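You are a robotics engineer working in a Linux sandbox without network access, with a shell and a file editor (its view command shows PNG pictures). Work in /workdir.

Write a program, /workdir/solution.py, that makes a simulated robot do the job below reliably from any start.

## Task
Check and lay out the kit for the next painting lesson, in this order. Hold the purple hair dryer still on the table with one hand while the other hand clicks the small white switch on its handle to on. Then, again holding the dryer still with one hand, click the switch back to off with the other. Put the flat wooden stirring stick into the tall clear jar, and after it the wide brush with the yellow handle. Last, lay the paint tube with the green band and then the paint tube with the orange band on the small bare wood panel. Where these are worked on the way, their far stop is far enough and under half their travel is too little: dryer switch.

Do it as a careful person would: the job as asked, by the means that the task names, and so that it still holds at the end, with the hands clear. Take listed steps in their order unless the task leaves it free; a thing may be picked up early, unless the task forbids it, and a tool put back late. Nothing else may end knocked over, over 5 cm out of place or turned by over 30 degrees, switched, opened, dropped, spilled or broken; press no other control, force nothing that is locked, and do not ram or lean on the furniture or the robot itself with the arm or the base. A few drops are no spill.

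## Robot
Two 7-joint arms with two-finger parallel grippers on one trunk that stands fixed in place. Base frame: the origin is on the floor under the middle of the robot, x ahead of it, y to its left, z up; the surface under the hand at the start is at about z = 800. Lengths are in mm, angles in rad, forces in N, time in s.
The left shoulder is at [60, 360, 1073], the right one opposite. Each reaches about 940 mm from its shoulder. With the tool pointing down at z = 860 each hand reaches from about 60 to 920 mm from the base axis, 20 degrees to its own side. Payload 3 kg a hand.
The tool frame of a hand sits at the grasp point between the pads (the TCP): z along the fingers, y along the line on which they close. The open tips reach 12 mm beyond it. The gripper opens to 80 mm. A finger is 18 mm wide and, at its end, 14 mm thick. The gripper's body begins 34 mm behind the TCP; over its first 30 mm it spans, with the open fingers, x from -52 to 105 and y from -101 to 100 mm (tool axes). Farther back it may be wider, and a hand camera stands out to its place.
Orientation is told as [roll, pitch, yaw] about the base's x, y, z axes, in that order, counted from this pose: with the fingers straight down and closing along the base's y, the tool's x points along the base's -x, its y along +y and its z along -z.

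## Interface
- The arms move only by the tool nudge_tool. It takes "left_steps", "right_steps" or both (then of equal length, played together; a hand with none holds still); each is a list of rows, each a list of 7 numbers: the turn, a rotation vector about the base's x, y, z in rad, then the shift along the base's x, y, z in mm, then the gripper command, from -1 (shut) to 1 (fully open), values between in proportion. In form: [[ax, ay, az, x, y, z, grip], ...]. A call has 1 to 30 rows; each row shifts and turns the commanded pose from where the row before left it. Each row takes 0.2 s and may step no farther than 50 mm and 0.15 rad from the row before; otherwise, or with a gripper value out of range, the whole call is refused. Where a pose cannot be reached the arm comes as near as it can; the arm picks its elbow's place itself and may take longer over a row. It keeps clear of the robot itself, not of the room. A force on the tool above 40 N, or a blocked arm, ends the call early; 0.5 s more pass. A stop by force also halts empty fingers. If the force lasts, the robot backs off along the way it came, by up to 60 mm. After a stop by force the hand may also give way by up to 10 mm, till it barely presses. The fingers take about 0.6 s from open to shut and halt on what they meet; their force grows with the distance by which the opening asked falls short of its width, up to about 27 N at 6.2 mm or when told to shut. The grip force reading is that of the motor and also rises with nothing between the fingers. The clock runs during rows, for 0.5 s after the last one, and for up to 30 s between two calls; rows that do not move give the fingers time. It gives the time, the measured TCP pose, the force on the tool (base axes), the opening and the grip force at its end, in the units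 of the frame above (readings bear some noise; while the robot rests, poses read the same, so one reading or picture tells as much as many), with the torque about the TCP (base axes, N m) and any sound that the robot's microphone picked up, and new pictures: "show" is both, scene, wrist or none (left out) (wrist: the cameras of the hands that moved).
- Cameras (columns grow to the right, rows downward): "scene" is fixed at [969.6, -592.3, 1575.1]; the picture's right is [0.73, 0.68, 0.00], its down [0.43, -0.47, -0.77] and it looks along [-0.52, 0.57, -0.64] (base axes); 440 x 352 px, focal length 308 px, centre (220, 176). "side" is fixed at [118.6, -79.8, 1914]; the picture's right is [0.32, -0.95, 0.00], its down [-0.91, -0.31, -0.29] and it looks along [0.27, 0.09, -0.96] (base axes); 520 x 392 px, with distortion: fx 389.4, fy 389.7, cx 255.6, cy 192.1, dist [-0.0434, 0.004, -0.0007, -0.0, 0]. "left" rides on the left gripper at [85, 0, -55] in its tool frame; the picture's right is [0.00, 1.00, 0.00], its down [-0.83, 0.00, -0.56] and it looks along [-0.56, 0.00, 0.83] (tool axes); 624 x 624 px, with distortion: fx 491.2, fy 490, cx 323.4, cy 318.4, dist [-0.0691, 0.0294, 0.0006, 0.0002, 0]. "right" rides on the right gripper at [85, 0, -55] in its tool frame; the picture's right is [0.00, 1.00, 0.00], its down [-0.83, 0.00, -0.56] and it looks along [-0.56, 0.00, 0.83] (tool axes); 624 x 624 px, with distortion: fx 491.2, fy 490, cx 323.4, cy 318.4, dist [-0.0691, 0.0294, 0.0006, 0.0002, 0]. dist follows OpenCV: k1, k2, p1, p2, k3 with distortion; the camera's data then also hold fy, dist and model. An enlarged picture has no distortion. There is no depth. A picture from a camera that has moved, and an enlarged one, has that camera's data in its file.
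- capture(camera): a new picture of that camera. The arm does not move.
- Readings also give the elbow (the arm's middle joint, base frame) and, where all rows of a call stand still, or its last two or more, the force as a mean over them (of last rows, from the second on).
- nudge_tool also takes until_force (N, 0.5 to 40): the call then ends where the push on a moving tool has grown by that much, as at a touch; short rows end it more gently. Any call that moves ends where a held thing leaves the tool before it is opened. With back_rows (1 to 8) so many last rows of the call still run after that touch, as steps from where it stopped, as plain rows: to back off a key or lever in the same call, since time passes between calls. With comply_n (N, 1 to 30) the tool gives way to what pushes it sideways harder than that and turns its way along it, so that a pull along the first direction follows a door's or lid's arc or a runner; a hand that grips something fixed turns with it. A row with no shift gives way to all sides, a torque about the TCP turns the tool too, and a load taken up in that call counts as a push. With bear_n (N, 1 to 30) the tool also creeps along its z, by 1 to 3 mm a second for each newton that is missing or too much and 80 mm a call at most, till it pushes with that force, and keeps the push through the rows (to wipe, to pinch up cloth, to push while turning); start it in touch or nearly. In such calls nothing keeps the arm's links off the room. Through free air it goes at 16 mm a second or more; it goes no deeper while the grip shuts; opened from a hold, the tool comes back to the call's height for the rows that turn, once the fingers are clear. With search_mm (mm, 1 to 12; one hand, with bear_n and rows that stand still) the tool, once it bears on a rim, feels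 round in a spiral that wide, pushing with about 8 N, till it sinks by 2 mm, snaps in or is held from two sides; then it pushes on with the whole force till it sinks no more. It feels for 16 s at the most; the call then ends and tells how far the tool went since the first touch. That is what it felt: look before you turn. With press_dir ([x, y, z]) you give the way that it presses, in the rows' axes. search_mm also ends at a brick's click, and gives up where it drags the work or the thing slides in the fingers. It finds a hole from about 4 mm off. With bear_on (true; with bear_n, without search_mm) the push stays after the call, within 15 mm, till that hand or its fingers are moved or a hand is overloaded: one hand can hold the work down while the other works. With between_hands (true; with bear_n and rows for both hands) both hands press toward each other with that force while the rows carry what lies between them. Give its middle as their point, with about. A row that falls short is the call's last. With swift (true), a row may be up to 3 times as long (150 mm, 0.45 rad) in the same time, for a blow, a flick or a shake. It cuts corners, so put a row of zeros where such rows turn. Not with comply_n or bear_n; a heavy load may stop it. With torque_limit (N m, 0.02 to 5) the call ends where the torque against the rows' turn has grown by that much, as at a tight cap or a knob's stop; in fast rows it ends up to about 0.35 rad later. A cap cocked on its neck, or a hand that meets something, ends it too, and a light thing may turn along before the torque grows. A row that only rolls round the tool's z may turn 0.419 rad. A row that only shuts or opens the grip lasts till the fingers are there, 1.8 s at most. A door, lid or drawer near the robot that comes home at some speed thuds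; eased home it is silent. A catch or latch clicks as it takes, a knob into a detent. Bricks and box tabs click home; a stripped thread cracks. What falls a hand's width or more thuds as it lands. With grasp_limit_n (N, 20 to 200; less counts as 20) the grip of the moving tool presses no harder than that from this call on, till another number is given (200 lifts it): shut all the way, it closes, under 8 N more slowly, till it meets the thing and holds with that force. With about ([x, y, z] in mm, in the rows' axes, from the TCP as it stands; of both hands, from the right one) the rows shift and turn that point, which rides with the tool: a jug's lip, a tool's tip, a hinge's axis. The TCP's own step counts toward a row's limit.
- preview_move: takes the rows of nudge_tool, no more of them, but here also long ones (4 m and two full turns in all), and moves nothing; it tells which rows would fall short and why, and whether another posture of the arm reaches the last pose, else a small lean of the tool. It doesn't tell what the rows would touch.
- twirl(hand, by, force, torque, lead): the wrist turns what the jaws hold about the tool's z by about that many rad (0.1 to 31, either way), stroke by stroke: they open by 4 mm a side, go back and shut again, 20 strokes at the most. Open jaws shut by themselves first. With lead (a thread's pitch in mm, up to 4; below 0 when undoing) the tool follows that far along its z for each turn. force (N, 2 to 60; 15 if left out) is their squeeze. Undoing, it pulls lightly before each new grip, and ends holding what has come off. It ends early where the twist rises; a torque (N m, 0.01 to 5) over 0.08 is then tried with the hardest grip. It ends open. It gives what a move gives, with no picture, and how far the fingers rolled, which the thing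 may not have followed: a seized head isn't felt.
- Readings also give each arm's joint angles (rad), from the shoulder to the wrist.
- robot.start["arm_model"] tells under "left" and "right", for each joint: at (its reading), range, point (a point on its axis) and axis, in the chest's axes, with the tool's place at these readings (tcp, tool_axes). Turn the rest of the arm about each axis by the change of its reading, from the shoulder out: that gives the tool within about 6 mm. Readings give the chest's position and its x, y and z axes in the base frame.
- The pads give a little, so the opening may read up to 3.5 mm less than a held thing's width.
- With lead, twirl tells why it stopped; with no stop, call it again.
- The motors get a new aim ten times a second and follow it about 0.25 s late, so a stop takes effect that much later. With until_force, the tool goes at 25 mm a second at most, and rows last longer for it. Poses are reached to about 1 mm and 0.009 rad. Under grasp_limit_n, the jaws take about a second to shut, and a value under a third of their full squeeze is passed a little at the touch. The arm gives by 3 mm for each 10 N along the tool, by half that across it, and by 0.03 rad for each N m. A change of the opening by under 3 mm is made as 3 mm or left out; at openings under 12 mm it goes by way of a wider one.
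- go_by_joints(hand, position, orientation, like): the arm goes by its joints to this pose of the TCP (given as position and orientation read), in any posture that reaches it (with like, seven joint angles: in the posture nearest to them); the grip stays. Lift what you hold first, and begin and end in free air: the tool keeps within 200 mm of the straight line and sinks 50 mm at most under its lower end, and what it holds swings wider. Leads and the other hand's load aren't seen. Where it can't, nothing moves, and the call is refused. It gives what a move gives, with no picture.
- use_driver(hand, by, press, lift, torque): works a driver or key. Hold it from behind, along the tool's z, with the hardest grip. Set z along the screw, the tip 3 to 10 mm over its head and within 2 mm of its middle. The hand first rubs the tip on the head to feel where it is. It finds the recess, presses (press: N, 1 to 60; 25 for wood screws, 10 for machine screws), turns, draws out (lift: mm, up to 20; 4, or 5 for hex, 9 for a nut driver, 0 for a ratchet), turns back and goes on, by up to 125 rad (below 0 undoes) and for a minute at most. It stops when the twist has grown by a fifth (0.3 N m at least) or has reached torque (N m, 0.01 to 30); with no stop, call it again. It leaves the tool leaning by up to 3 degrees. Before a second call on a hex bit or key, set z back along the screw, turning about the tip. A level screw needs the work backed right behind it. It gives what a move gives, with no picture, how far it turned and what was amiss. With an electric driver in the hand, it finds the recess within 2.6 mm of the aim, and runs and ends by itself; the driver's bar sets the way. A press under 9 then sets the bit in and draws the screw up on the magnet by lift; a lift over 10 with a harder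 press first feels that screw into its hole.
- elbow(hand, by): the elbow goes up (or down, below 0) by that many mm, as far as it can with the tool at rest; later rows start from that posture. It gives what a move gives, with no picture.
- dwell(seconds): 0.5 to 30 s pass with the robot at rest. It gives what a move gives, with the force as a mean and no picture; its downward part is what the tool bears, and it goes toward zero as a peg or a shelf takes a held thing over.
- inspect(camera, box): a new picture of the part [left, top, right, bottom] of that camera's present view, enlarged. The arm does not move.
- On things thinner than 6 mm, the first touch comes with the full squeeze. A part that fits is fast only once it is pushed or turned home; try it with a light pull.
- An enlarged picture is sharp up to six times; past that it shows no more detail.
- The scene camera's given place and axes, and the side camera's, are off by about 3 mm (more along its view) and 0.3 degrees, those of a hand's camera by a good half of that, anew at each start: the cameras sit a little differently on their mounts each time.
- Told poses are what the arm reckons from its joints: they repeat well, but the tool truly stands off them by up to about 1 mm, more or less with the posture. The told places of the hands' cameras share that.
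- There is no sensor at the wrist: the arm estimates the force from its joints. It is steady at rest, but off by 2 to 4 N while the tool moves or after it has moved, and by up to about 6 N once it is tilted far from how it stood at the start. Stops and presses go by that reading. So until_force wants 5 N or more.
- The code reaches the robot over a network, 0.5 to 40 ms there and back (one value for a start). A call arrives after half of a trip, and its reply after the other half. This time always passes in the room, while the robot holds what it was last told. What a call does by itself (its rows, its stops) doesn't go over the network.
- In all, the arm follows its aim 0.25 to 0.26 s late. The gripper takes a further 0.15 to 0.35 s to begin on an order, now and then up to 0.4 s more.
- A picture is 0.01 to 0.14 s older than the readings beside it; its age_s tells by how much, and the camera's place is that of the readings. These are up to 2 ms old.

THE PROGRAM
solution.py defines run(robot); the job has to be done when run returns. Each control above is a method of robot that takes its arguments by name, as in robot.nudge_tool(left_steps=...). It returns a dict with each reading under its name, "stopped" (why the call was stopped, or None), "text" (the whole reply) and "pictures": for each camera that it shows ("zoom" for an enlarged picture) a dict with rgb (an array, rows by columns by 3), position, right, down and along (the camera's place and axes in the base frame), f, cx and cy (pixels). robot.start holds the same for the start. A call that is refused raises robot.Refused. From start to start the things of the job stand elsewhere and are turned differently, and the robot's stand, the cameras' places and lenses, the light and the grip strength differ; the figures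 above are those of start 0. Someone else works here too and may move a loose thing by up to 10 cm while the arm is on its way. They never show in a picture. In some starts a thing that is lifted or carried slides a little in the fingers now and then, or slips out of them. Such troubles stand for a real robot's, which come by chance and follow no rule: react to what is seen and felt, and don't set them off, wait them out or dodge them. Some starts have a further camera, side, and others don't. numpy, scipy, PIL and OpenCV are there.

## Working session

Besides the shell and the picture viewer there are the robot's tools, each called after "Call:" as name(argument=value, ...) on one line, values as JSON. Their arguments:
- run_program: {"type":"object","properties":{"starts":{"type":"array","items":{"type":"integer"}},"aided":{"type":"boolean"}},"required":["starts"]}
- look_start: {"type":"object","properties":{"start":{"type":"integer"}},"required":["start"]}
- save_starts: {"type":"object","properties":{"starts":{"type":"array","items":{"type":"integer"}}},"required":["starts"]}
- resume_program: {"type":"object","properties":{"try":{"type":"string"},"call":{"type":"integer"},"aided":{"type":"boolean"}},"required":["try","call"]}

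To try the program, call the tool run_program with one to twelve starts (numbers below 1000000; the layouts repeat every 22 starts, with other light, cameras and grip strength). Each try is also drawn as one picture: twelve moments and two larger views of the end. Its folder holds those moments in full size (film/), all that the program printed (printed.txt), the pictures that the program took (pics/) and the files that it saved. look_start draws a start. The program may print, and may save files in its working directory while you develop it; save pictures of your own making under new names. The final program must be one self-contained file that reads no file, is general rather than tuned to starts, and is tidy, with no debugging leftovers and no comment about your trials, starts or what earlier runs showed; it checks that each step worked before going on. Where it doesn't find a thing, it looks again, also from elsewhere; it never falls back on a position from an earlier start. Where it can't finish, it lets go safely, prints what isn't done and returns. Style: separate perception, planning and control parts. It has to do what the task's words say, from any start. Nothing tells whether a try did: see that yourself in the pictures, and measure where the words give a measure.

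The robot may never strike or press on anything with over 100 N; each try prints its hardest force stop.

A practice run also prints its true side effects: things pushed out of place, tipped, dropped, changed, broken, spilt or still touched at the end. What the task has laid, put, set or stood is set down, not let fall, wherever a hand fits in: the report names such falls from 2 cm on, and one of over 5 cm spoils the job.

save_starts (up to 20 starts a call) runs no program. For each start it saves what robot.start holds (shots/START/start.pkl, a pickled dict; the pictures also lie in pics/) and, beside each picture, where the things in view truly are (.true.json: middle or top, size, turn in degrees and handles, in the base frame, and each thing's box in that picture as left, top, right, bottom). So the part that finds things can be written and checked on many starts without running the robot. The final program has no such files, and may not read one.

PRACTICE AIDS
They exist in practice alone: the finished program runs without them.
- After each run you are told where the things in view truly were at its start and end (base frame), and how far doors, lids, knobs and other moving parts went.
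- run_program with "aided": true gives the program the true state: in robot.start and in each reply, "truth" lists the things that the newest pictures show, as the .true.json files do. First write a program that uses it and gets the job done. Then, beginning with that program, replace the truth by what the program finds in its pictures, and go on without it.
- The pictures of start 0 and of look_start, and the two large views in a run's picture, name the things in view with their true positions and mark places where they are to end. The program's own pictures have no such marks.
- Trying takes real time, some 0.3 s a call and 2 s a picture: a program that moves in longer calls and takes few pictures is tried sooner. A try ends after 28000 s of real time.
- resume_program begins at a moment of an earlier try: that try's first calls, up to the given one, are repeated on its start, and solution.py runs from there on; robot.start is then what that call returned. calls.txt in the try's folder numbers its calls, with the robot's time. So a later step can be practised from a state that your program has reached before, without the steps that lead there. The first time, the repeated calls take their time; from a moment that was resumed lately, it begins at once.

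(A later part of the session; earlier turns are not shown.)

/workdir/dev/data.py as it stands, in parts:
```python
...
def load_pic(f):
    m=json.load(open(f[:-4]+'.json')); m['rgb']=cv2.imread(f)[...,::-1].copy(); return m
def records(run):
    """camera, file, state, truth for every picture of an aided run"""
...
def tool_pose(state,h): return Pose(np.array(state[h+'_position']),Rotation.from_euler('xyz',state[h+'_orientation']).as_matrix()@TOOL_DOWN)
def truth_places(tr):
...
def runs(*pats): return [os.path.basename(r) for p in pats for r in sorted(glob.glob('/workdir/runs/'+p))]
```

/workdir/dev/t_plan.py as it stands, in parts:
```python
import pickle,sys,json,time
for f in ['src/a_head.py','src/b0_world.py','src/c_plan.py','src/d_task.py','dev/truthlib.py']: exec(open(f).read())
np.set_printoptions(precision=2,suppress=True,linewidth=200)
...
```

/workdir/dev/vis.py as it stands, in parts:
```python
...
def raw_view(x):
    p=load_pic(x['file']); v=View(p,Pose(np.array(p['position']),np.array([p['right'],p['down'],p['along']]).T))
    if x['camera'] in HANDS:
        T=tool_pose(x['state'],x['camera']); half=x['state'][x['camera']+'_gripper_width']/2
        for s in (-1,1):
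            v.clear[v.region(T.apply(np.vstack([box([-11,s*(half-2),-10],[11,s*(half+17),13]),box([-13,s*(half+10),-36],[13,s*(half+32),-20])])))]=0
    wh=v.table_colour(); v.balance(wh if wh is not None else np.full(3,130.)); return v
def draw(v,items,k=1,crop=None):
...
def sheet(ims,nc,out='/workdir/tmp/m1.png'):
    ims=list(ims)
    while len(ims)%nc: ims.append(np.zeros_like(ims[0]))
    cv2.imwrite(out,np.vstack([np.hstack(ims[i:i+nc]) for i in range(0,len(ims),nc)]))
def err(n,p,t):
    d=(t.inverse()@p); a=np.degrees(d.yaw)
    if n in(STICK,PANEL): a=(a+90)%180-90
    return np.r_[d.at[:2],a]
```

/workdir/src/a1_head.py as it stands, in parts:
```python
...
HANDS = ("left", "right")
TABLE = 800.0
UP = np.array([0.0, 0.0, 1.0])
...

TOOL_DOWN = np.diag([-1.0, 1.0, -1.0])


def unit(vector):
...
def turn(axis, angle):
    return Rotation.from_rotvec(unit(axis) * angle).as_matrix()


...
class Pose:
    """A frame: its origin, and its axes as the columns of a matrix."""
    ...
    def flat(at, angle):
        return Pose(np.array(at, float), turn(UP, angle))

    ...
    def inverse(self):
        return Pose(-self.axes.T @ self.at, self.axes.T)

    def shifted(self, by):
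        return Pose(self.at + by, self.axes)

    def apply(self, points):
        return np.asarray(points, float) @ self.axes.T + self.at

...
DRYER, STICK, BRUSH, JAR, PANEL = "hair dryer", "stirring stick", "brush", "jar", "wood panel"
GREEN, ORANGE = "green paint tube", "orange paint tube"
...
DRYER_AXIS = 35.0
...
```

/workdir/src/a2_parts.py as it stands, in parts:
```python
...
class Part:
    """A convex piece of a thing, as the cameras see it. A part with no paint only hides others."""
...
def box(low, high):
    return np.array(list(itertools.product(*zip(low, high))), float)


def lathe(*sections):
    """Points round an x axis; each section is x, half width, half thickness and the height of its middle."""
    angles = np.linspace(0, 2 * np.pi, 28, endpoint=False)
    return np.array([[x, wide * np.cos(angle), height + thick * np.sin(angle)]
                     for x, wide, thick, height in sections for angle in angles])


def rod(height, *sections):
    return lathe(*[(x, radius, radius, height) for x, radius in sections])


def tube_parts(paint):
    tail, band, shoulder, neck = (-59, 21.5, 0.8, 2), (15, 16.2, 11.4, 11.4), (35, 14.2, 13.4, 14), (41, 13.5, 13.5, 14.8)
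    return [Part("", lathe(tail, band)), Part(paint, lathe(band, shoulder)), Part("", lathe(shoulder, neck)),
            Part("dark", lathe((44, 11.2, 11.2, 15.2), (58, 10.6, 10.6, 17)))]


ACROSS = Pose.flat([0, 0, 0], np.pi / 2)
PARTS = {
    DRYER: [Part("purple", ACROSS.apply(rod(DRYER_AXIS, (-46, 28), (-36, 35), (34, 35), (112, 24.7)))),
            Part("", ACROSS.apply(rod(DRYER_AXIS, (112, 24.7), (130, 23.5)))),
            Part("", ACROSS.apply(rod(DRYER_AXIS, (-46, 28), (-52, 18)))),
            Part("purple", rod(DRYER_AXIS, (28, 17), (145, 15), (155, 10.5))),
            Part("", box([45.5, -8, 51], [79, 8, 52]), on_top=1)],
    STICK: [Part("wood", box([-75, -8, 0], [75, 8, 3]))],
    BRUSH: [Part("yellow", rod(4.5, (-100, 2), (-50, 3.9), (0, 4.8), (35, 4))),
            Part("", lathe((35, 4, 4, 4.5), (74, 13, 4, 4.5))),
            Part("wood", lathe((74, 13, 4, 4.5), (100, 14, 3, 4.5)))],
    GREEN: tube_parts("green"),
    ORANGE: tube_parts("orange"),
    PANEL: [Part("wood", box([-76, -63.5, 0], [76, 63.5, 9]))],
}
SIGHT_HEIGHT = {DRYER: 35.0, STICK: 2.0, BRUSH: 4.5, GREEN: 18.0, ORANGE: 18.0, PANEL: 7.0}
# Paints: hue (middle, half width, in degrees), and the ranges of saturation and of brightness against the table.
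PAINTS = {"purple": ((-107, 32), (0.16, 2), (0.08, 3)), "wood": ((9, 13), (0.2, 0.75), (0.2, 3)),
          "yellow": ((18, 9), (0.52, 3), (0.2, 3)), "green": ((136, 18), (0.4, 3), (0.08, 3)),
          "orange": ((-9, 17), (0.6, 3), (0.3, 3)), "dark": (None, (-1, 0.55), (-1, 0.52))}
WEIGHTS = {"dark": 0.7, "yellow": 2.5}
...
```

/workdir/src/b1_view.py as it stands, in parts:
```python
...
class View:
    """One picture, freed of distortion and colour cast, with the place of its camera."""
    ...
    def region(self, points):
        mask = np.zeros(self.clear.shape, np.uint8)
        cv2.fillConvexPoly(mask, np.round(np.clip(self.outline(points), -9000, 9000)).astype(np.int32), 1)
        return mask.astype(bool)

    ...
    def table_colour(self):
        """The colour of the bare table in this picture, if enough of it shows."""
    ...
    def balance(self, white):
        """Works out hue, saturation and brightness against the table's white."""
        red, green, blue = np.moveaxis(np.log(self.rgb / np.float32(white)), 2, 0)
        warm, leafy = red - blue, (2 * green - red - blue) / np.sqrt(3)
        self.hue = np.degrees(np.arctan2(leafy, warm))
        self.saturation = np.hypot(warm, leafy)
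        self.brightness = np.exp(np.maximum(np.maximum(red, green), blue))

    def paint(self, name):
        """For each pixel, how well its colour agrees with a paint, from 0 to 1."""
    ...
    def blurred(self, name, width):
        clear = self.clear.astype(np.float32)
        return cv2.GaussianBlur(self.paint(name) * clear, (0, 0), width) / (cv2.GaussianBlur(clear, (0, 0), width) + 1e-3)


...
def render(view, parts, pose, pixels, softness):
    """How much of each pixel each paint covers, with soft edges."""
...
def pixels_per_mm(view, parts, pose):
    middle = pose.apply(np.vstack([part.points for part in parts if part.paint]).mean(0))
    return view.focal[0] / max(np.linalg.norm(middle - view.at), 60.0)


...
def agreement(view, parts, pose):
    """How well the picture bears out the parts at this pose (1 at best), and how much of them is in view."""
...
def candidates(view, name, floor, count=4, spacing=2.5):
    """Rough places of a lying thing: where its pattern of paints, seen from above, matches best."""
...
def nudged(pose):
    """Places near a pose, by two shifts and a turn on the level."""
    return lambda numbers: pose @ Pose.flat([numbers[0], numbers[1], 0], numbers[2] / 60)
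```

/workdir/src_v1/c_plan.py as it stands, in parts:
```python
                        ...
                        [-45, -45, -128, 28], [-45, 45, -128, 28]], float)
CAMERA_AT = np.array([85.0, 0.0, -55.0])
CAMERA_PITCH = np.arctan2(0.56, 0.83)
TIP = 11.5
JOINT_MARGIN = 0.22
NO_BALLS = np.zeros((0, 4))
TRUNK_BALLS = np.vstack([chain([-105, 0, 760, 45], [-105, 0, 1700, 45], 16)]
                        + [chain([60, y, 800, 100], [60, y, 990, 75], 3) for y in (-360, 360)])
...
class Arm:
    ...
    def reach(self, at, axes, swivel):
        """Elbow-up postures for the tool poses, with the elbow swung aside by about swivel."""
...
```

View /workdir/tmp/m1.png

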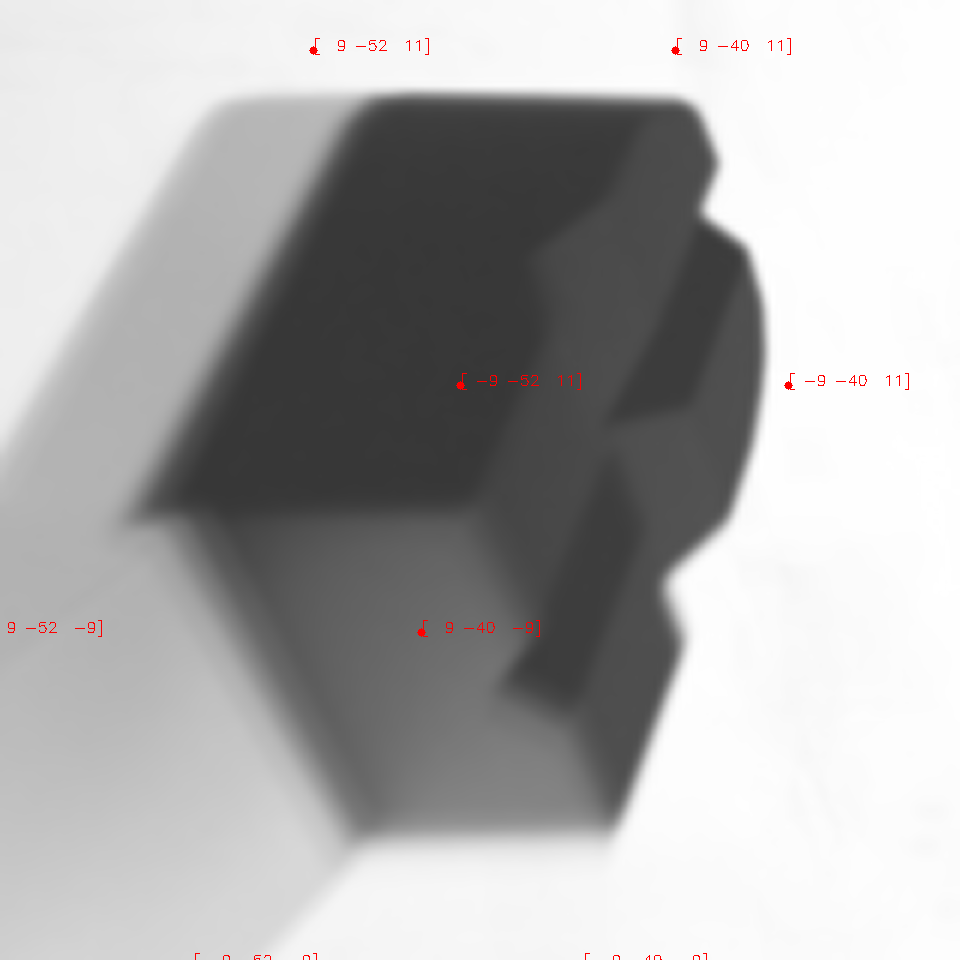

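```bash
cd /workdir; cat > tmp/t.py <<'EOF'
exec(open('dev/vis.py').read())
a=0.5975
MOUNT=Pose(CAMERA_AT,np.array([[0,1,0],[-np.cos(a),0,-np.sin(a)],[-np.sin(a),0,np.cos(a)]]).T)
x=records('004_start0')[0]; p=load_pic(x['file']); v=View(p,MOUNT)
def back(u,axis,val):
    px=np.array(u)/6+[10,440]-.5; ray=MOUNT.axes@np.r_[(px-v.centre)/v.focal,1]; return MOUNT.at+ray*(val-MOUNT.at[axis])/ray[axis]
for u in [(690,97),(750,245),(767,350),(750,460),(725,520),(683,650),(612,835),(470,510)]: print(u,back(u,1,-40))
for u,xx in [((365,97),8),((135,520),9),((355,835),-9),((612,835),-9),((470,510),9),((690,97),8)]: print(u,back(u,0,xx))
EOF
python3 tmp/t.py
```

```text
(690, 97) [  6.55 -40.    11.1 ]
(750, 245) [ -1.93 -40.    11.65]
(767, 350) [ -6.38 -40.    10.55]
(750, 460) [ -8.22 -40.     7.37]
(725, 520) [ -7.93 -40.     4.86]
(683, 650) [ -8.27 -40.     0.32]
(612, 835) [ -7.88 -40.    -6.05]
(470, 510) [  9.07 -40.    -5.78]
(365, 97) [  8.   -49.95   9.88]
(135, 520) [  9.   -49.38  -6.04]
(355, 835) [ -9.   -48.66  -5.46]
(612, 835) [ -9.   -40.48  -5.46]
(470, 510) [  9.   -40.04  -5.73]
(690, 97) [  8.   -39.26   9.88]
```

```bash
cd /workdir; python3 - <<'EOF'
p='src/c_plan.py'; s=open(p).read()
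s=s.replace("""CAMERA_AT = np.array([85.0, 0.0, -55.0])
CAMERA_PITCH = np.arctan2(0.56, 0.83)
TIP = 11.5
""","")
s=s.replace("NO_BALLS = np.zeros((0, 4))\n","")
open(p,'w').write(s)
p='src/a1_head.py'; s=open(p).read()
s=s.replace("""TOOL_DOWN = np.diag([-1.0, 1.0, -1.0])
""","""TOOL_DOWN = np.diag([-1.0, 1.0, -1.0])
NO_BALLS = np.zeros((0, 4))
""")
open(p,'w').write(s)
EOF
cat >> src/a2_parts.py <<'EOF'

# The hand: its camera's frame (right, down, along) in the tool frame, and how far the fingertips reach.
CAMERA_PITCH = 0.5975
MOUNT = Pose(np.array([85.0, 0.0, -55.0]), turn([0, 1, 0], -CAMERA_PITCH) @ turn(UP, np.pi / 2))
TIP = 11.5


def pad_parts(opening):
    outline = [(8.5, -5.8), (8.5, 8), (7.5, 10.3), (5, TIP)]
    return [Part("pad", np.array([[flip * x, side * (opening / 2 + y), z] for x, z in outline for flip in (-1, 1)
                                  for y in (0.2, 9.3)])) for side in (-1, 1)]


def finger_blocks(opening):
    """Convex pieces that cover the fingers in their own camera's picture, with a margin."""
    half = opening / 2
    return [np.vstack([box([-9.5, side * (half + inner), low], [9.5, side * (half + inner + 16.5), high])
                       for inner, low, high in pieces])
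            for side in (-1, 1) for pieces in (((-0.8, -6.5, 12),), ((6, -8, -4), (13, -36, -20)))]
EOF
sed -i 's/"orange": ((-9, 17), (0.6, 3), (0.3, 3)), "dark": (None, (-1, 0.55), (-1, 0.52))}/"orange": ((-9, 17), (0.6, 3), (0.3, 3)), "dark": (None, (-1, 0.55), (-1, 0.52)),\n          "pad": (None, (-1, 3), (-1, 0.58))}/' src/a2_parts.py
sed -i 's/CAMERA_AT/MOUNT.at/' src/d_task.py
cat > src/b2_find.py <<'EOF'


def mount_error(picture, views, opening):
    """How far a hand's camera sits off its told place, in its own axes, from where its views show the finger pads."""
    view = View(picture, MOUNT)
    view.maps["pad"] = np.min([each.paint("pad") for each in views], 0)
    parts = pad_parts(opening)

    def place(numbers):
        return Pose(-MOUNT.axes @ numbers, np.eye(3))

    error = fit([view], parts, place, 3, blurs=(2.5, 1.0, 0.3))
    return error if agreement(view, parts, place(error))[0] > 0.5 and np.abs(error).max() < 8 else np.zeros(3)
EOF
cat >> dev/vis.py <<'EOF'
CAL={}
def calib(run):
    if run not in CAL:
        f=f'/workdir/tmp/cal_{run}.pkl'
        if os.path.exists(f): CAL[run]=pickle.load(open(f,'rb'))
        else:
            R=records(run); CAL[run]={}
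            for h in HANDS:
                xs=[x for x in R if x['camera']==h and x['survey']]
                if not xs: CAL[run][h]=calib('004_start0')[h]; continue
                CAL[run][h]=mount_error(load_pic(xs[0]['file']),[raw_view(x) for x in xs],80)
            pickle.dump(CAL[run],open(f,'wb'))
    return CAL[run]
def cal_view(x,mode=1):
    run=x['file'].split('/')[-3]; p=load_pic(x['file']); C=Pose(np.array(p['position']),np.array([p['right'],p['down'],p['along']]).T)
    if x['camera'] not in HANDS: return raw_view(x)
    T=C@MOUNT.inverse()
    if mode==2: C=Pose((tool_pose(x['state'],x['camera'])@MOUNT).at,C.axes)
    e=calib(run)[x['camera']] if mode else np.zeros(3)
    v=View(p,C.shifted(C.axes@e))
    if mode==2: T=Pose(tool_pose(x['state'],x['camera']).at,T.axes)
    for b in finger_blocks(x['state'][x['camera']+'_gripper_width']): v.clear[v.region(T.apply(b))]=0
    wh=v.table_colour(); v.balance(wh if wh is not None else np.full(3,130.)); return v
EOF
cat > tmp/t.py <<'EOF'
exec(open('dev/vis.py').read())
print(MOUNT.axes)
E=np.array([calib(r)[h] for r in runs('004*','007*') for h in HANDS]); print(E.T,E.mean(0),E.std(0))
res={0:[],1:[],2:[]}
for r in runs('007*'):
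    for x in records(r):
        if x['camera'] not in HANDS or x['survey']: continue
        T=truth_places(x['truth']); tp=tool_pose(x['state'],x['camera'])
        for n in (STICK,):
            if n in T and np.linalg.norm(T[n].at-tp.at)<200 and x['state'][x['camera']+'_gripper_width']>25:
                row=[]
                for m in res:
                    v=cal_view(x,m); pl=nudged(T[n]); p=pl(fit([v],PARTS[n],pl,3)); res[m].append(err(n,p,T[n])); row.append(res[m][-1])
                print(r,n,tp.at,*row,agreement(v,PARTS[n],p))
for m in res: print(m,np.sqrt((np.array(res[m])**2).mean(0)))
EOF
python3 tmp/t.py
```

```text
[[ 0.   -0.83 -0.56]
 [ 1.    0.    0.  ]
 [ 0.   -0.56  0.83]]
[[ 0.7  -0.01  1.22 -0.7   1.19 -0.91  0.22  0.57  0.05  0.32  1.95 -1.56 -0.01  1.37  1.08  1.37 -0.04 -0.16  1.75 -0.81  0.33  0.43  0.02 -0.84  1.31  0.49 -0.65 -1.49 -0.52 -0.87  0.37  0.
   1.66 -0.3  -0.75 -0.82]
 [-0.34  0.56 -0.01 -1.25 -0.74 -0.87  0.54  0.04  1.37 -0.17  0.04  0.    1.93 -0.35  0.25  0.51 -0.16  0.97 -0.19  1.58  0.28 -0.49  2.25  1.74  0.94  0.57  0.48 -0.36  0.33 -0.29 -0.78  1.52
  -0.78  0.66  2.63 -0.1 ]
 [ 0.64  0.35  0.7  -2.76 -0.41 -3.45  0.15 -0.46  1.32 -0.79 -1.12  3.34  2.5  -0.3  -2.39  2.46 -2.26  1.29 -0.15 -1.05  0.96 -3.2  -2.5  -0.37 -1.63 -0.96 -4.16 -2.89  2.54  4.04 -1.82 -0.3
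  -0.52 -1.42 -0.36 -0.73]] [ 0.17  0.34 -0.44] [0.91 0.91 1.91]
007_start12 stirring stick [573.7 -90.6 961.2] [-0.52 -1.79 -0.12] [ 1.31 -1.36 -0.08] [ 0.87 -0.65 -0.08] (0.9803690296150804, 0.5403832991101984)
007_start12 stirring stick [435.6 -34.8 943.6] [-1.79 -1.68 -0.2 ] [-1.24 -1.19 -0.19] [-0.35 -0.61 -0.19] (0.9860475649509945, 1.0)
007_start12 stirring stick [435.9 -34.2 843.1] [-1.91 -1.19 -0.17] [-0.98 -0.69 -0.18] [-0.19 -0.29 -0.18] (0.9823349108371591, 0.9961679950950337)
007_start13 stirring stick [473.6 -91.  960.7] [ 0.22 -1.39  0.27] [-0.07 -1.68  0.32] [-0.46 -0.96  0.33] (0.9775335771460866, 0.5661629192775526)
007_start13 stirring stick [376.5 -27.8 942.9] [-1.54 -0.55  0.4 ] [-1.76  0.92  0.41] [-1.02  0.96  0.42] (0.9887576093322872, 1.0)
007_start13 stirring stick [376.8 -28.  843.7] [-1.54 -0.74  0.38] [-1.85  0.72  0.34] [-0.97  0.91  0.36] (0.9842526306800234, 1.0)
007_start14 stirring stick [342.8 -93.7 961.7] [ 0.62  0.01 -0.12] [ 0.12  0.26 -0.18] [-0.43 -0.61 -0.16] (0.9263006438967523, 0.9473115108620859)
007_start14 stirring stick [495.8 -42.2 881.8] [0. 0. 0.] [0. 0. 0.] [0. 0. 0.] (0.0, 0.0)
007_start14 stirring stick [494.  -55.2 883.1] [0. 0. 0.] [0. 0. 0.] [0. 0. 0.] (0.0, 0.0)
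007_start14 stirring stick [ 346.4 -200.1  943.2] [ 0.76  1.95 -0.69] [ 0.73  1.42 -0.68] [ 0.59  0.73 -0.65] (0.9902965416542041, 1.0)
007_start14 stirring stick [ 346.7 -200.   843.6] [ 1.05  1.59 -0.62] [ 0.91  1.08 -0.6 ] [ 0.73  0.52 -0.61] (0.9739891876971228, 1.0)
007_start17 stirring stick [331.8  35.8 942.7] [ 0.26 -2.31  0.21] [ 1.81 -2.3   0.21] [ 2.43 -1.52  0.21] (0.9884781827578596, 1.0)
007_start17 stirring stick [332.   34.4 844.1] [ 0.36 -2.01  0.15] [ 1.91 -2.01  0.15] [ 2.25 -0.78  0.17] (0.982960640401164, 1.0)
007_start18 stirring stick [601.9 313.5 943.5] [-1.35  2.99 -0.5 ] [-0.59  1.34 -0.5 ] [-0.08  0.5  -0.5 ] (0.989538430178064, 1.0)
007_start18 stirring stick [601.1 311.7 842.7] [-1.43  2.49 -0.46] [-0.83  0.82 -0.46] [-0.28  0.07 -0.48] (0.9840813269311103, 1.0)
007_start20 stirring stick [ 428.9 -156.7  883.2] [0. 0. 0.] [ 0.  0. -0.] [-0.  0. -0.] (0.0, 0.0)
007_start20 stirring stick [ 444.4 -157.   923.8] [-2.86  1.26  1.63] [ 0.09 -1.54  1.49] [-0.01 -2.51  1.36] (0.9636992101931597, 0.08440276406712735)
007_start20 stirring stick [ 441.6 -157.6  884.1] [ 0.  0. -0.] [ 0. -0.  0.] [0. 0. 0.] (0.30399020468250976, 0.0019071837253655435)
007_start20 stirring stick [ 425.5 -156.4  923.6] [-2.46  1.59  0.85] [ 0.31 -1.29  0.85] [ 0.26 -2.59  0.85] (0.9752898538652336, 0.035641130684145844)
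007_start20 stirring stick [485.2  11.6 943.4] [-0.61 -2.18 -0.17] [-0.6  -1.36 -0.17] [-0.75 -0.21 -0.17] (0.9897086014387276, 1.0)
007_start20 stirring stick [485.6  12.  843.1] [-0.67 -2.24 -0.16] [-0.73 -1.42 -0.18] [-0.55 -0.31 -0.18] (0.984009860962096, 1.0)
0 [1.26 1.62 0.5 ]
1 [1.   1.21 0.48]
2 [0.88 1.   0.46]
```

```bash
cd /workdir; sed -i 's/def cal_view(x,mode=1)/def cal_view(x,mode=2)/' dev/vis.py; cat > dev/shape.py <<'EOF'
exec(open('/workdir/dev/vis.py').read())
def tune(names,make,x0,maxd,maxn=45,filt=None):
    items=[]
    for r in runs('007*','004_start[0-5]'):
        for x in records(r):
            if x['camera'] not in HANDS: continue
            T=truth_places(x['truth']); tp=tool_pose(x['state'],x['camera'])
            for n in names:
                if n in T and np.linalg.norm(T[n].at-tp.at)<maxd and x['state'][x['camera']+'_gripper_width']>24 and (not filt or filt(r)): items.append((x,n,T[n]))
    rng=np.random.default_rng(0); rng.shuffle(items); tg=[]
    for x,n,P in items:
        v=cal_view(x); parts=make(x0,n); q,sh=agreement(v,parts,P)
        if sh<.5 or q<.5: continue
        pl=nudged(P); P2=pl(fit([v],parts,pl,3,(1.6,.6))); P=Pose(P.at,P2.axes) if n in (BRUSH,DRYER) and 0 else P
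        w=max(.8,1.0*pixels_per_mm(v,parts,P)); band=np.zeros(v.clear.shape,np.uint8)
        cv2.polylines(band,[np.clip(v.outline(P.apply(p.points)),-9000,9000).astype(np.int32) for p in parts if p.paint],True,1,int(7*w+4))
        rr,cc=np.nonzero(band&v.clear); k=rng.permutation(len(rr))[:1200]; rr,cc=rr[k],cc[k]
        seen={p.paint:v.blurred(p.paint,w)[rr,cc] for p in parts if p.paint}; v.rgb=v.maps=v.hue=v.saturation=v.brightness=None
        tg.append((v,n,P,np.c_[cc,rr].astype(float),seen,1.25*w+.3))
        if len(tg)>=maxn: break
    def f(p): return np.concatenate([.3*(p-x0)]+[c-seen[k] for v,n,P,px,seen,w in tg for k,c in render(v,make(p,n),P,px,w).items()])
    def J(p): h=f(p); return np.column_stack([(f(p+.05*e)-h)/.05 for e in np.eye(len(p))])
    r=optimize.least_squares(f,np.array(x0,float),J,max_nfev=12); print(len(tg),(f(np.array(x0,float))**2).mean(),(r.fun**2).mean()); print(np.array(x0)); print(r.x)
def tube(p,n):
    ax=lambda x:p[0]+0.13*x
    band,sh,neck=(p[1],p[2],p[3],ax(p[1])),(p[4],p[5],p[6],ax(p[4])),(p[7],p[8],p[8],ax(p[7]))
    return [Part("",lathe((-59,21.5,.8,2),band)),Part(n.split()[0],lathe(band,sh)),Part("",lathe(sh,neck)),Part("dark",lathe((p[9],p[10],p[10],ax(p[9])),(p[11],p[12],p[12],ax(p[11]))))]
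def dryer(p,n):
    return [Part("purple", ACROSS.apply(rod(DRYER_AXIS,(p[0],p[1]),(p[2],p[3]),(p[4],p[3]),(p[5],p[6])))),Part("",ACROSS.apply(rod(DRYER_AXIS,(p[5],p[6]),(130,23.5)))),Part("",ACROSS.apply(rod(DRYER_AXIS,(p[0],p[1]),(-54,18)))),
      Part("purple",lathe((28,p[7],p[7]*p[13]/17,p[12]),(p[8],p[9],p[9]*p[13]/17,p[12]),(p[10],p[11],p[11]*p[13]/17,p[12]))+[0,p[14],0]),Part("",box([p[15],-p[17],p[18]-1],[p[16],p[17],p[18]])+[0,p[14],0],1)]
def brush(p,n):
    z=lambda x:p[0]+p[1]*x/100
    return [Part("yellow",lathe(*[(x,r,r,z(x)) for x,r in ((p[2],p[3]),(-50,p[4]),(0,p[5]),(p[6],p[7]))])),Part("",lathe((p[6],p[7],p[7],z(35)),(p[8],p[9],4,z(74)))),Part("wood",lathe((p[8],p[9],4,z(74)),(p[10],p[11],3,z(100))))]
k=sys.argv[1]
if k=='tube': tune((GREEN,ORANGE),tube,[9.5,15,16.2,11.4,35,14.2,13.4,41,13.5,44,11.2,58,10.6],260)
if k=='dryer': tune((DRYER,),dryer,[-46,28,-36,35,34,112,24.7,17,145,15,155,10.5,35,17,0,45.5,79,8,52],500,filt=lambda r:r[-2:] not in('14','18','20'))
if k=='brush': tune((BRUSH,),brush,[4.5,0,-100,2,3.9,4.8,35,4,74,13,100,14],480)
if k=='flat':
    tune((STICK,),lambda p,n:[Part('wood',box([-p[0],-p[1],0],[p[0],p[1],p[2]]))],[75,8,3],300)
    tune((PANEL,),lambda p,n:[Part('wood',box([-p[0],-p[1],p[3]],[p[0],p[1],p[2]]))],[76,63.5,9,0],500)
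EOF
(python3 dev/shape.py tube; python3 dev/shape.py flat) > tmp/a.txt 2>&1 & (python3 dev/shape.py dryer; python3 dev/shape.py brush) > tmp/b.txt 2>&1; wait; cat tmp/a.txt tmp/b.txt
```

```text
45 0.09668769679741544 0.06093963865527733
[ 9.5 15.  16.2 11.4 35.  14.2 13.4 41.  13.5 44.  11.2 58.  10.6]
[10.85 14.16 15.37  9.77 31.42 13.57 11.83 36.84 14.06 40.06 11.69 58.63 11.83]
15 0.021431137562643886 0.02115637849574291
[75  8  3]
[75.37  8.04  1.74]
30 0.05157011262486766 0.03832552047097398
[76.  63.5  9.   0. ]
[75.53 63.39  9.52  1.46]
34 0.051501229099734175 0.02750812560434677
[-46.   28.  -36.   35.   34.  112.   24.7  17.  145.   15.  155.   10.5  35.   17.    0.   45.5  79.    8.   52. ]
[-48.    25.9  -37.91  35.06  31.75 108.71  23.15  17.96 145.91  14.57 155.02  10.67  35.35  17.46  -0.27  47.29  78.15   8.04  50.34]
30 0.04859720087695796 0.04538680473516583
[   4.5    0.  -100.     2.     3.9    4.8   35.     4.    74.    13.   100.    14. ]
[  5.5   -0.59 -98.41   2.59   4.14   4.81  35.98   4.02  73.85  13.86  99.31  14.83]
```

```bash
cd /workdir; python3 - <<'EOF'
p='src/a2_parts.py'; s=open(p).read()
a=s.index("def tube_parts"); b=s.index("SIGHT_HEIGHT")
s=s[:a]+'''def tube_parts(paint):
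    tail, band, shoulder, neck = (-59, 21.5, 0.8, 2), (14.2, 15.4, 10, 12.4), (31.4, 13.6, 12, 14.7), (37, 13.8, 13.8, 15.4)
    return [Part("", lathe(tail, band)), Part(paint, lathe(band, shoulder)), Part("", lathe(shoulder, neck)),
            Part("dark", lathe((40.3, 11.7, 11.7, 15.9), (58.6, 11.8, 11.8, 18.3)))]


ACROSS = Pose.flat([0, 0, 0], np.pi / 2)
PLATE = box([47.2, -8, 49.4], [78.2, 8, 50.4])
PARTS = {
    DRYER: [Part("purple", ACROSS.apply(rod(DRYER_AXIS, (-48, 26), (-38, 35), (32, 35), (108.7, 23.2)))),
            Part("", ACROSS.apply(rod(DRYER_AXIS, (108.7, 23.2), (130, 23)))),
            Part("", ACROSS.apply(rod(DRYER_AXIS, (-48, 26), (-54, 18)))),
            Part("purple", rod(DRYER_AXIS, (28, 18), (146, 14.6), (155, 10.7))),
            Part("", PLATE, on_top=1)],
    STICK: [Part("wood", box([-75.2, -8, 0], [75.2, 8, 2.5]))],
    BRUSH: [Part("yellow", rod(5.2, (-98.6, 2.5), (-50, 4.1), (0, 4.8), (36, 4))),
            Part("", lathe((36, 4, 4, 5.2), (74, 13.8, 4, 5))),
            Part("wood", lathe((74, 13.8, 4, 5), (99.4, 14.8, 3, 5)))],
    GREEN: tube_parts("green"),
    ORANGE: tube_parts("orange"),
    PANEL: [Part("wood", box([-75.7, -63.4, 1], [75.7, 63.4, 9.3]))],
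}
'''+s[b:]
open(p,'w').write(s)
EOF
cat >> src/b2_find.py <<'EOF'


@dataclass(frozen=True)
class Sighting:
    """Where a thing was seen, how well the picture agreed, and how much of the thing it showed."""
    pose: Pose
    quality: float
    share: float

    @property
    def weight(self):
        return self.quality * np.sqrt(self.share)


def sight_at(view, name, guess):
    """Fits a lying thing to the picture, starting from a guess."""
    place = nudged(guess)
    pose = place(fit([view], PARTS[name], place, 3))
    return Sighting(pose, *agreement(view, PARTS[name], pose))
EOF
cat > dev/t_find.py <<'EOF'
exec(open('/workdir/dev/vis.py').read())
out=[]
for r in runs(*sys.argv[2:]):
    for x in records(r):
        if x['camera'] not in HANDS or not x['survey']: continue
        v=cal_view(x); T=truth_places(x['truth'])
        for n in PARTS:
            t0=time.time(); S=[sight_at(v,n,c) for c in candidates(v,n,TABLE)]
            tq=agreement(v,PARTS[n],T[n]) if n in T else (0,0)
            out.append((x['file'],n,tq,[(err(n,s.pose,T[n]) if n in T else np.full(3,999),s.quality,s.share,s.pose) for s in S],time.time()-t0))
pickle.dump([(a,b,c,[(e,q,sh,(p.at,p.yaw)) for e,q,sh,p in d],t) for a,b,c,d,t in out],open(sys.argv[1],'wb'))
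EOF
cat > dev/t_find2.py <<'EOF'
import pickle,numpy as np,sys
np.set_printoptions(precision=2,suppress=True,linewidth=200)
O=[o for f in sys.argv[1:] for o in pickle.load(open(f,'rb'))]
for n in dict.fromkeys(o[1] for o in O):
    good=[];bad=[];miss=[]
    for f,m,tq,S,t in O:
        if m!=n: continue
        g=[s for s in S if np.hypot(*s[0][:2])<10 and abs(s[0][2])<12]; b=[s for s in S if np.hypot(*s[0][:2])>25 or abs(s[0][2])>30]
        if g:
            s=max(g,key=lambda s:s[1])
            if s[2]>.5: good.append([*s[0],s[1],s[2]]) 
            if s[2]>.5 and s[1]<.65: miss.append(('low',f[14:],np.round(s[1:3],2)))
        elif tq[1]>.6: miss.append((f[14:],np.round(tq,2)))
        bad+=[(round(s[1]*np.sqrt(s[2]),2),round(s[1],2),round(s[2],2),f[14:],s[3][0][:2].round(),s[0].round()) for s in b]
    g=np.array(good); print(n,len(g),'rms',np.sqrt((g[:,:3]**2).mean(0)),'max',np.abs(g[:,:3]).max(0),'q',np.percentile(g[:,3],[0,5,50]),'t',np.mean([o[4] for o in O if o[1]==n]).round(2))
    for m in miss: print('   MISS',m)
    for b in sorted(bad,key=lambda b:-b[0])[:4]: print('   bad',*b)
EOF
python3 dev/t_find.py tmp/f1.pkl '004_start[0-6]' & python3 dev/t_find.py tmp/f2.pkl '004_start[7-9]' '004_start1?' '007*'; wait; python3 dev/t_find2.py tmp/f1.pkl tmp/f2.pkl
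```

```text
hair dryer 40 rms [1.49 1.28 0.22] max [3.37 2.85 0.83] q [0.97 0.97 0.98] t 0.88
   bad 0.6 0.6 1.0 004_start11/pics/002_right.png [ 535. -124.] [  5.  58. 174.]
   bad 0.6 0.6 1.0 007_start20/pics/002_right.png [ 496. -217.] [  1.  59. 177.]
   bad 0.59 0.59 1.0 004_start3/pics/002_right.png [ 586. -122.] [  5.  60. 172.]
   bad 0.59 0.59 1.0 004_start10/pics/002_right.png [583. -74.] [  2.  58. 174.]
stirring stick 51 rms [1.53 1.52 0.34] max [5.58 4.09 0.73] q [0.66 0.97 1.  ] t 0.37
   MISS ('004_start5/pics/002_left.png', array([0.76, 1.  ]))
   bad 0.86 0.93 0.85 004_start5/pics/002_left.png [507. -44.] [-29.   1.  -0.]
   bad 0.86 0.93 0.85 004_start5/pics/002_left.png [507. -44.] [-29.   1.  -0.]
   bad 0.7 1.0 0.5 004_start3/pics/002_left.png [791.   6.] [358. 284. -38.]
   bad 0.6 0.88 0.47 004_start1/pics/002_left.png [650.  57.] [ 68. 309.  80.]
brush 42 rms [1.63 1.44 1.07] max [5.94 3.63 6.65] q [0.63 0.94 0.99] t 1.04
   MISS ('low', '004_start6/pics/003_left.png', array([0.63, 0.59]))
   bad 0.82 0.97 0.71 004_start0/pics/003_right.png [ 310. -187.] [ -60.   -0. -180.]
   bad 0.81 0.96 0.71 007_start13/pics/002_left.png [269. -40.] [ -60.    1. -180.]
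   bad 0.75 0.99 0.56 004_start6/pics/002_left.png [266. -45.] [-65.   4. 180.]
   bad 0.72 0.99 0.53 004_start4/pics/002_left.png [269. -44.] [-64.   1. 180.]
green paint tube 34 rms [1.85 1.66 4.08] max [ 4.65  4.18 11.81] q [0.59 0.68 0.9 ] t 1.21
   MISS ('low', '004_start6/pics/002_left.png', array([0.62, 1.  ]))
   MISS ('low', '004_start6/pics/003_left.png', array([0.59, 1.  ]))
   bad 0.69 0.9 0.59 007_start20/pics/002_left.png [828. 298.] [-337.  657.   86.]
   bad 0.66 0.66 1.0 007_start20/pics/001_left.png [976. 117.] [-129.  764.    3.]
   bad 0.65 0.65 1.0 007_start14/pics/001_left.png [975. 168.] [ 786.   12. -101.]
   bad 0.64 0.64 1.0 004_start4/pics/001_left.png [969. 119.] [-694. -252.  110.]
orange paint tube 40 rms [2.44 2.01 4.43] max [5.18 5.67 9.6 ] q [0.67 0.74 0.87] t 1.17
   MISS ('004_start3/pics/001_right.png', array([0.69, 1.  ]))
   MISS ('004_start9/pics/003_right.png', array([0.45, 1.  ]))
   bad 0.68 0.91 0.56 004_start0/pics/002_right.png [ 741. -194.] [  40.    3. -176.]
   bad 0.62 0.96 0.42 004_start5/pics/002_right.png [751.  62.] [215. 286.  16.]
   bad 0.58 0.58 1.0 004_start3/pics/003_right.png [ 803. -280.] [  25.   12. -119.]
   bad 0.58 0.58 1.0 007_start20/pics/001_right.png [ 684. -294.] [  43.    1. -175.]
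wood panel 78 rms [1.97 1.71 0.26] max [5.36 4.31 0.85] q [0.95 0.99 1.  ] t 0.26
   bad 0.65 1.0 0.42 004_start10/pics/002_right.png [736.  61.] [-14.  11.  90.]
   bad 0.56 0.78 0.52 007_start17/pics/002_left.png [637. -45.] [-13.   5.  89.]
   bad 0.52 1.0 0.27 004_start4/pics/001_left.png [ 794. -147.] [-11.  11.  90.]
   bad 0.51 0.77 0.43 007_start13/pics/002_left.png [637. -42.] [-13.   8.  90.]
```

```bash
cd /workdir; cat > tmp/t.py <<'EOF'
exec(open('dev/vis.py').read())
ims=[]
for r,f,n in [('004_start3','001_right',ORANGE),('004_start9','003_right',ORANGE),('004_start6','002_left',GREEN),('004_start4','001_right',ORANGE),('007_start20','002_right',GREEN)]:
    x=[x for x in records(r) if f in x['file']][0]; v=cal_view(x); T=truth_places(x['truth'])[n]; s=sight_at(v,n,T); print(err(n,s.pose,T),s.quality)
    ims.append(draw(v,[(PARTS[n],s.pose)],3,(T.at,370)))
    v.rgb=255/1.25*np.dstack([v.paint(n.split()[0]),v.paint('dark'),np.clip(v.brightness,0,1)*0]); ims.append(draw(v,[],3,(T.at,370)))
sheet(ims[::2]+ims[1::2],5)
EOF
python3 tmp/t.py
```

```text
[ -1.74   3.16 -12.25] 0.8201033853867807
[-0.92 -6.07 18.63] 0.7052593963345257
[  4.39   3.39 -10.33] 0.6213841084022699
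[-0.25  0.04 -0.06] 0.9314482977941769
[-1.96  0.33 -0.91] 0.9108216371507837
```

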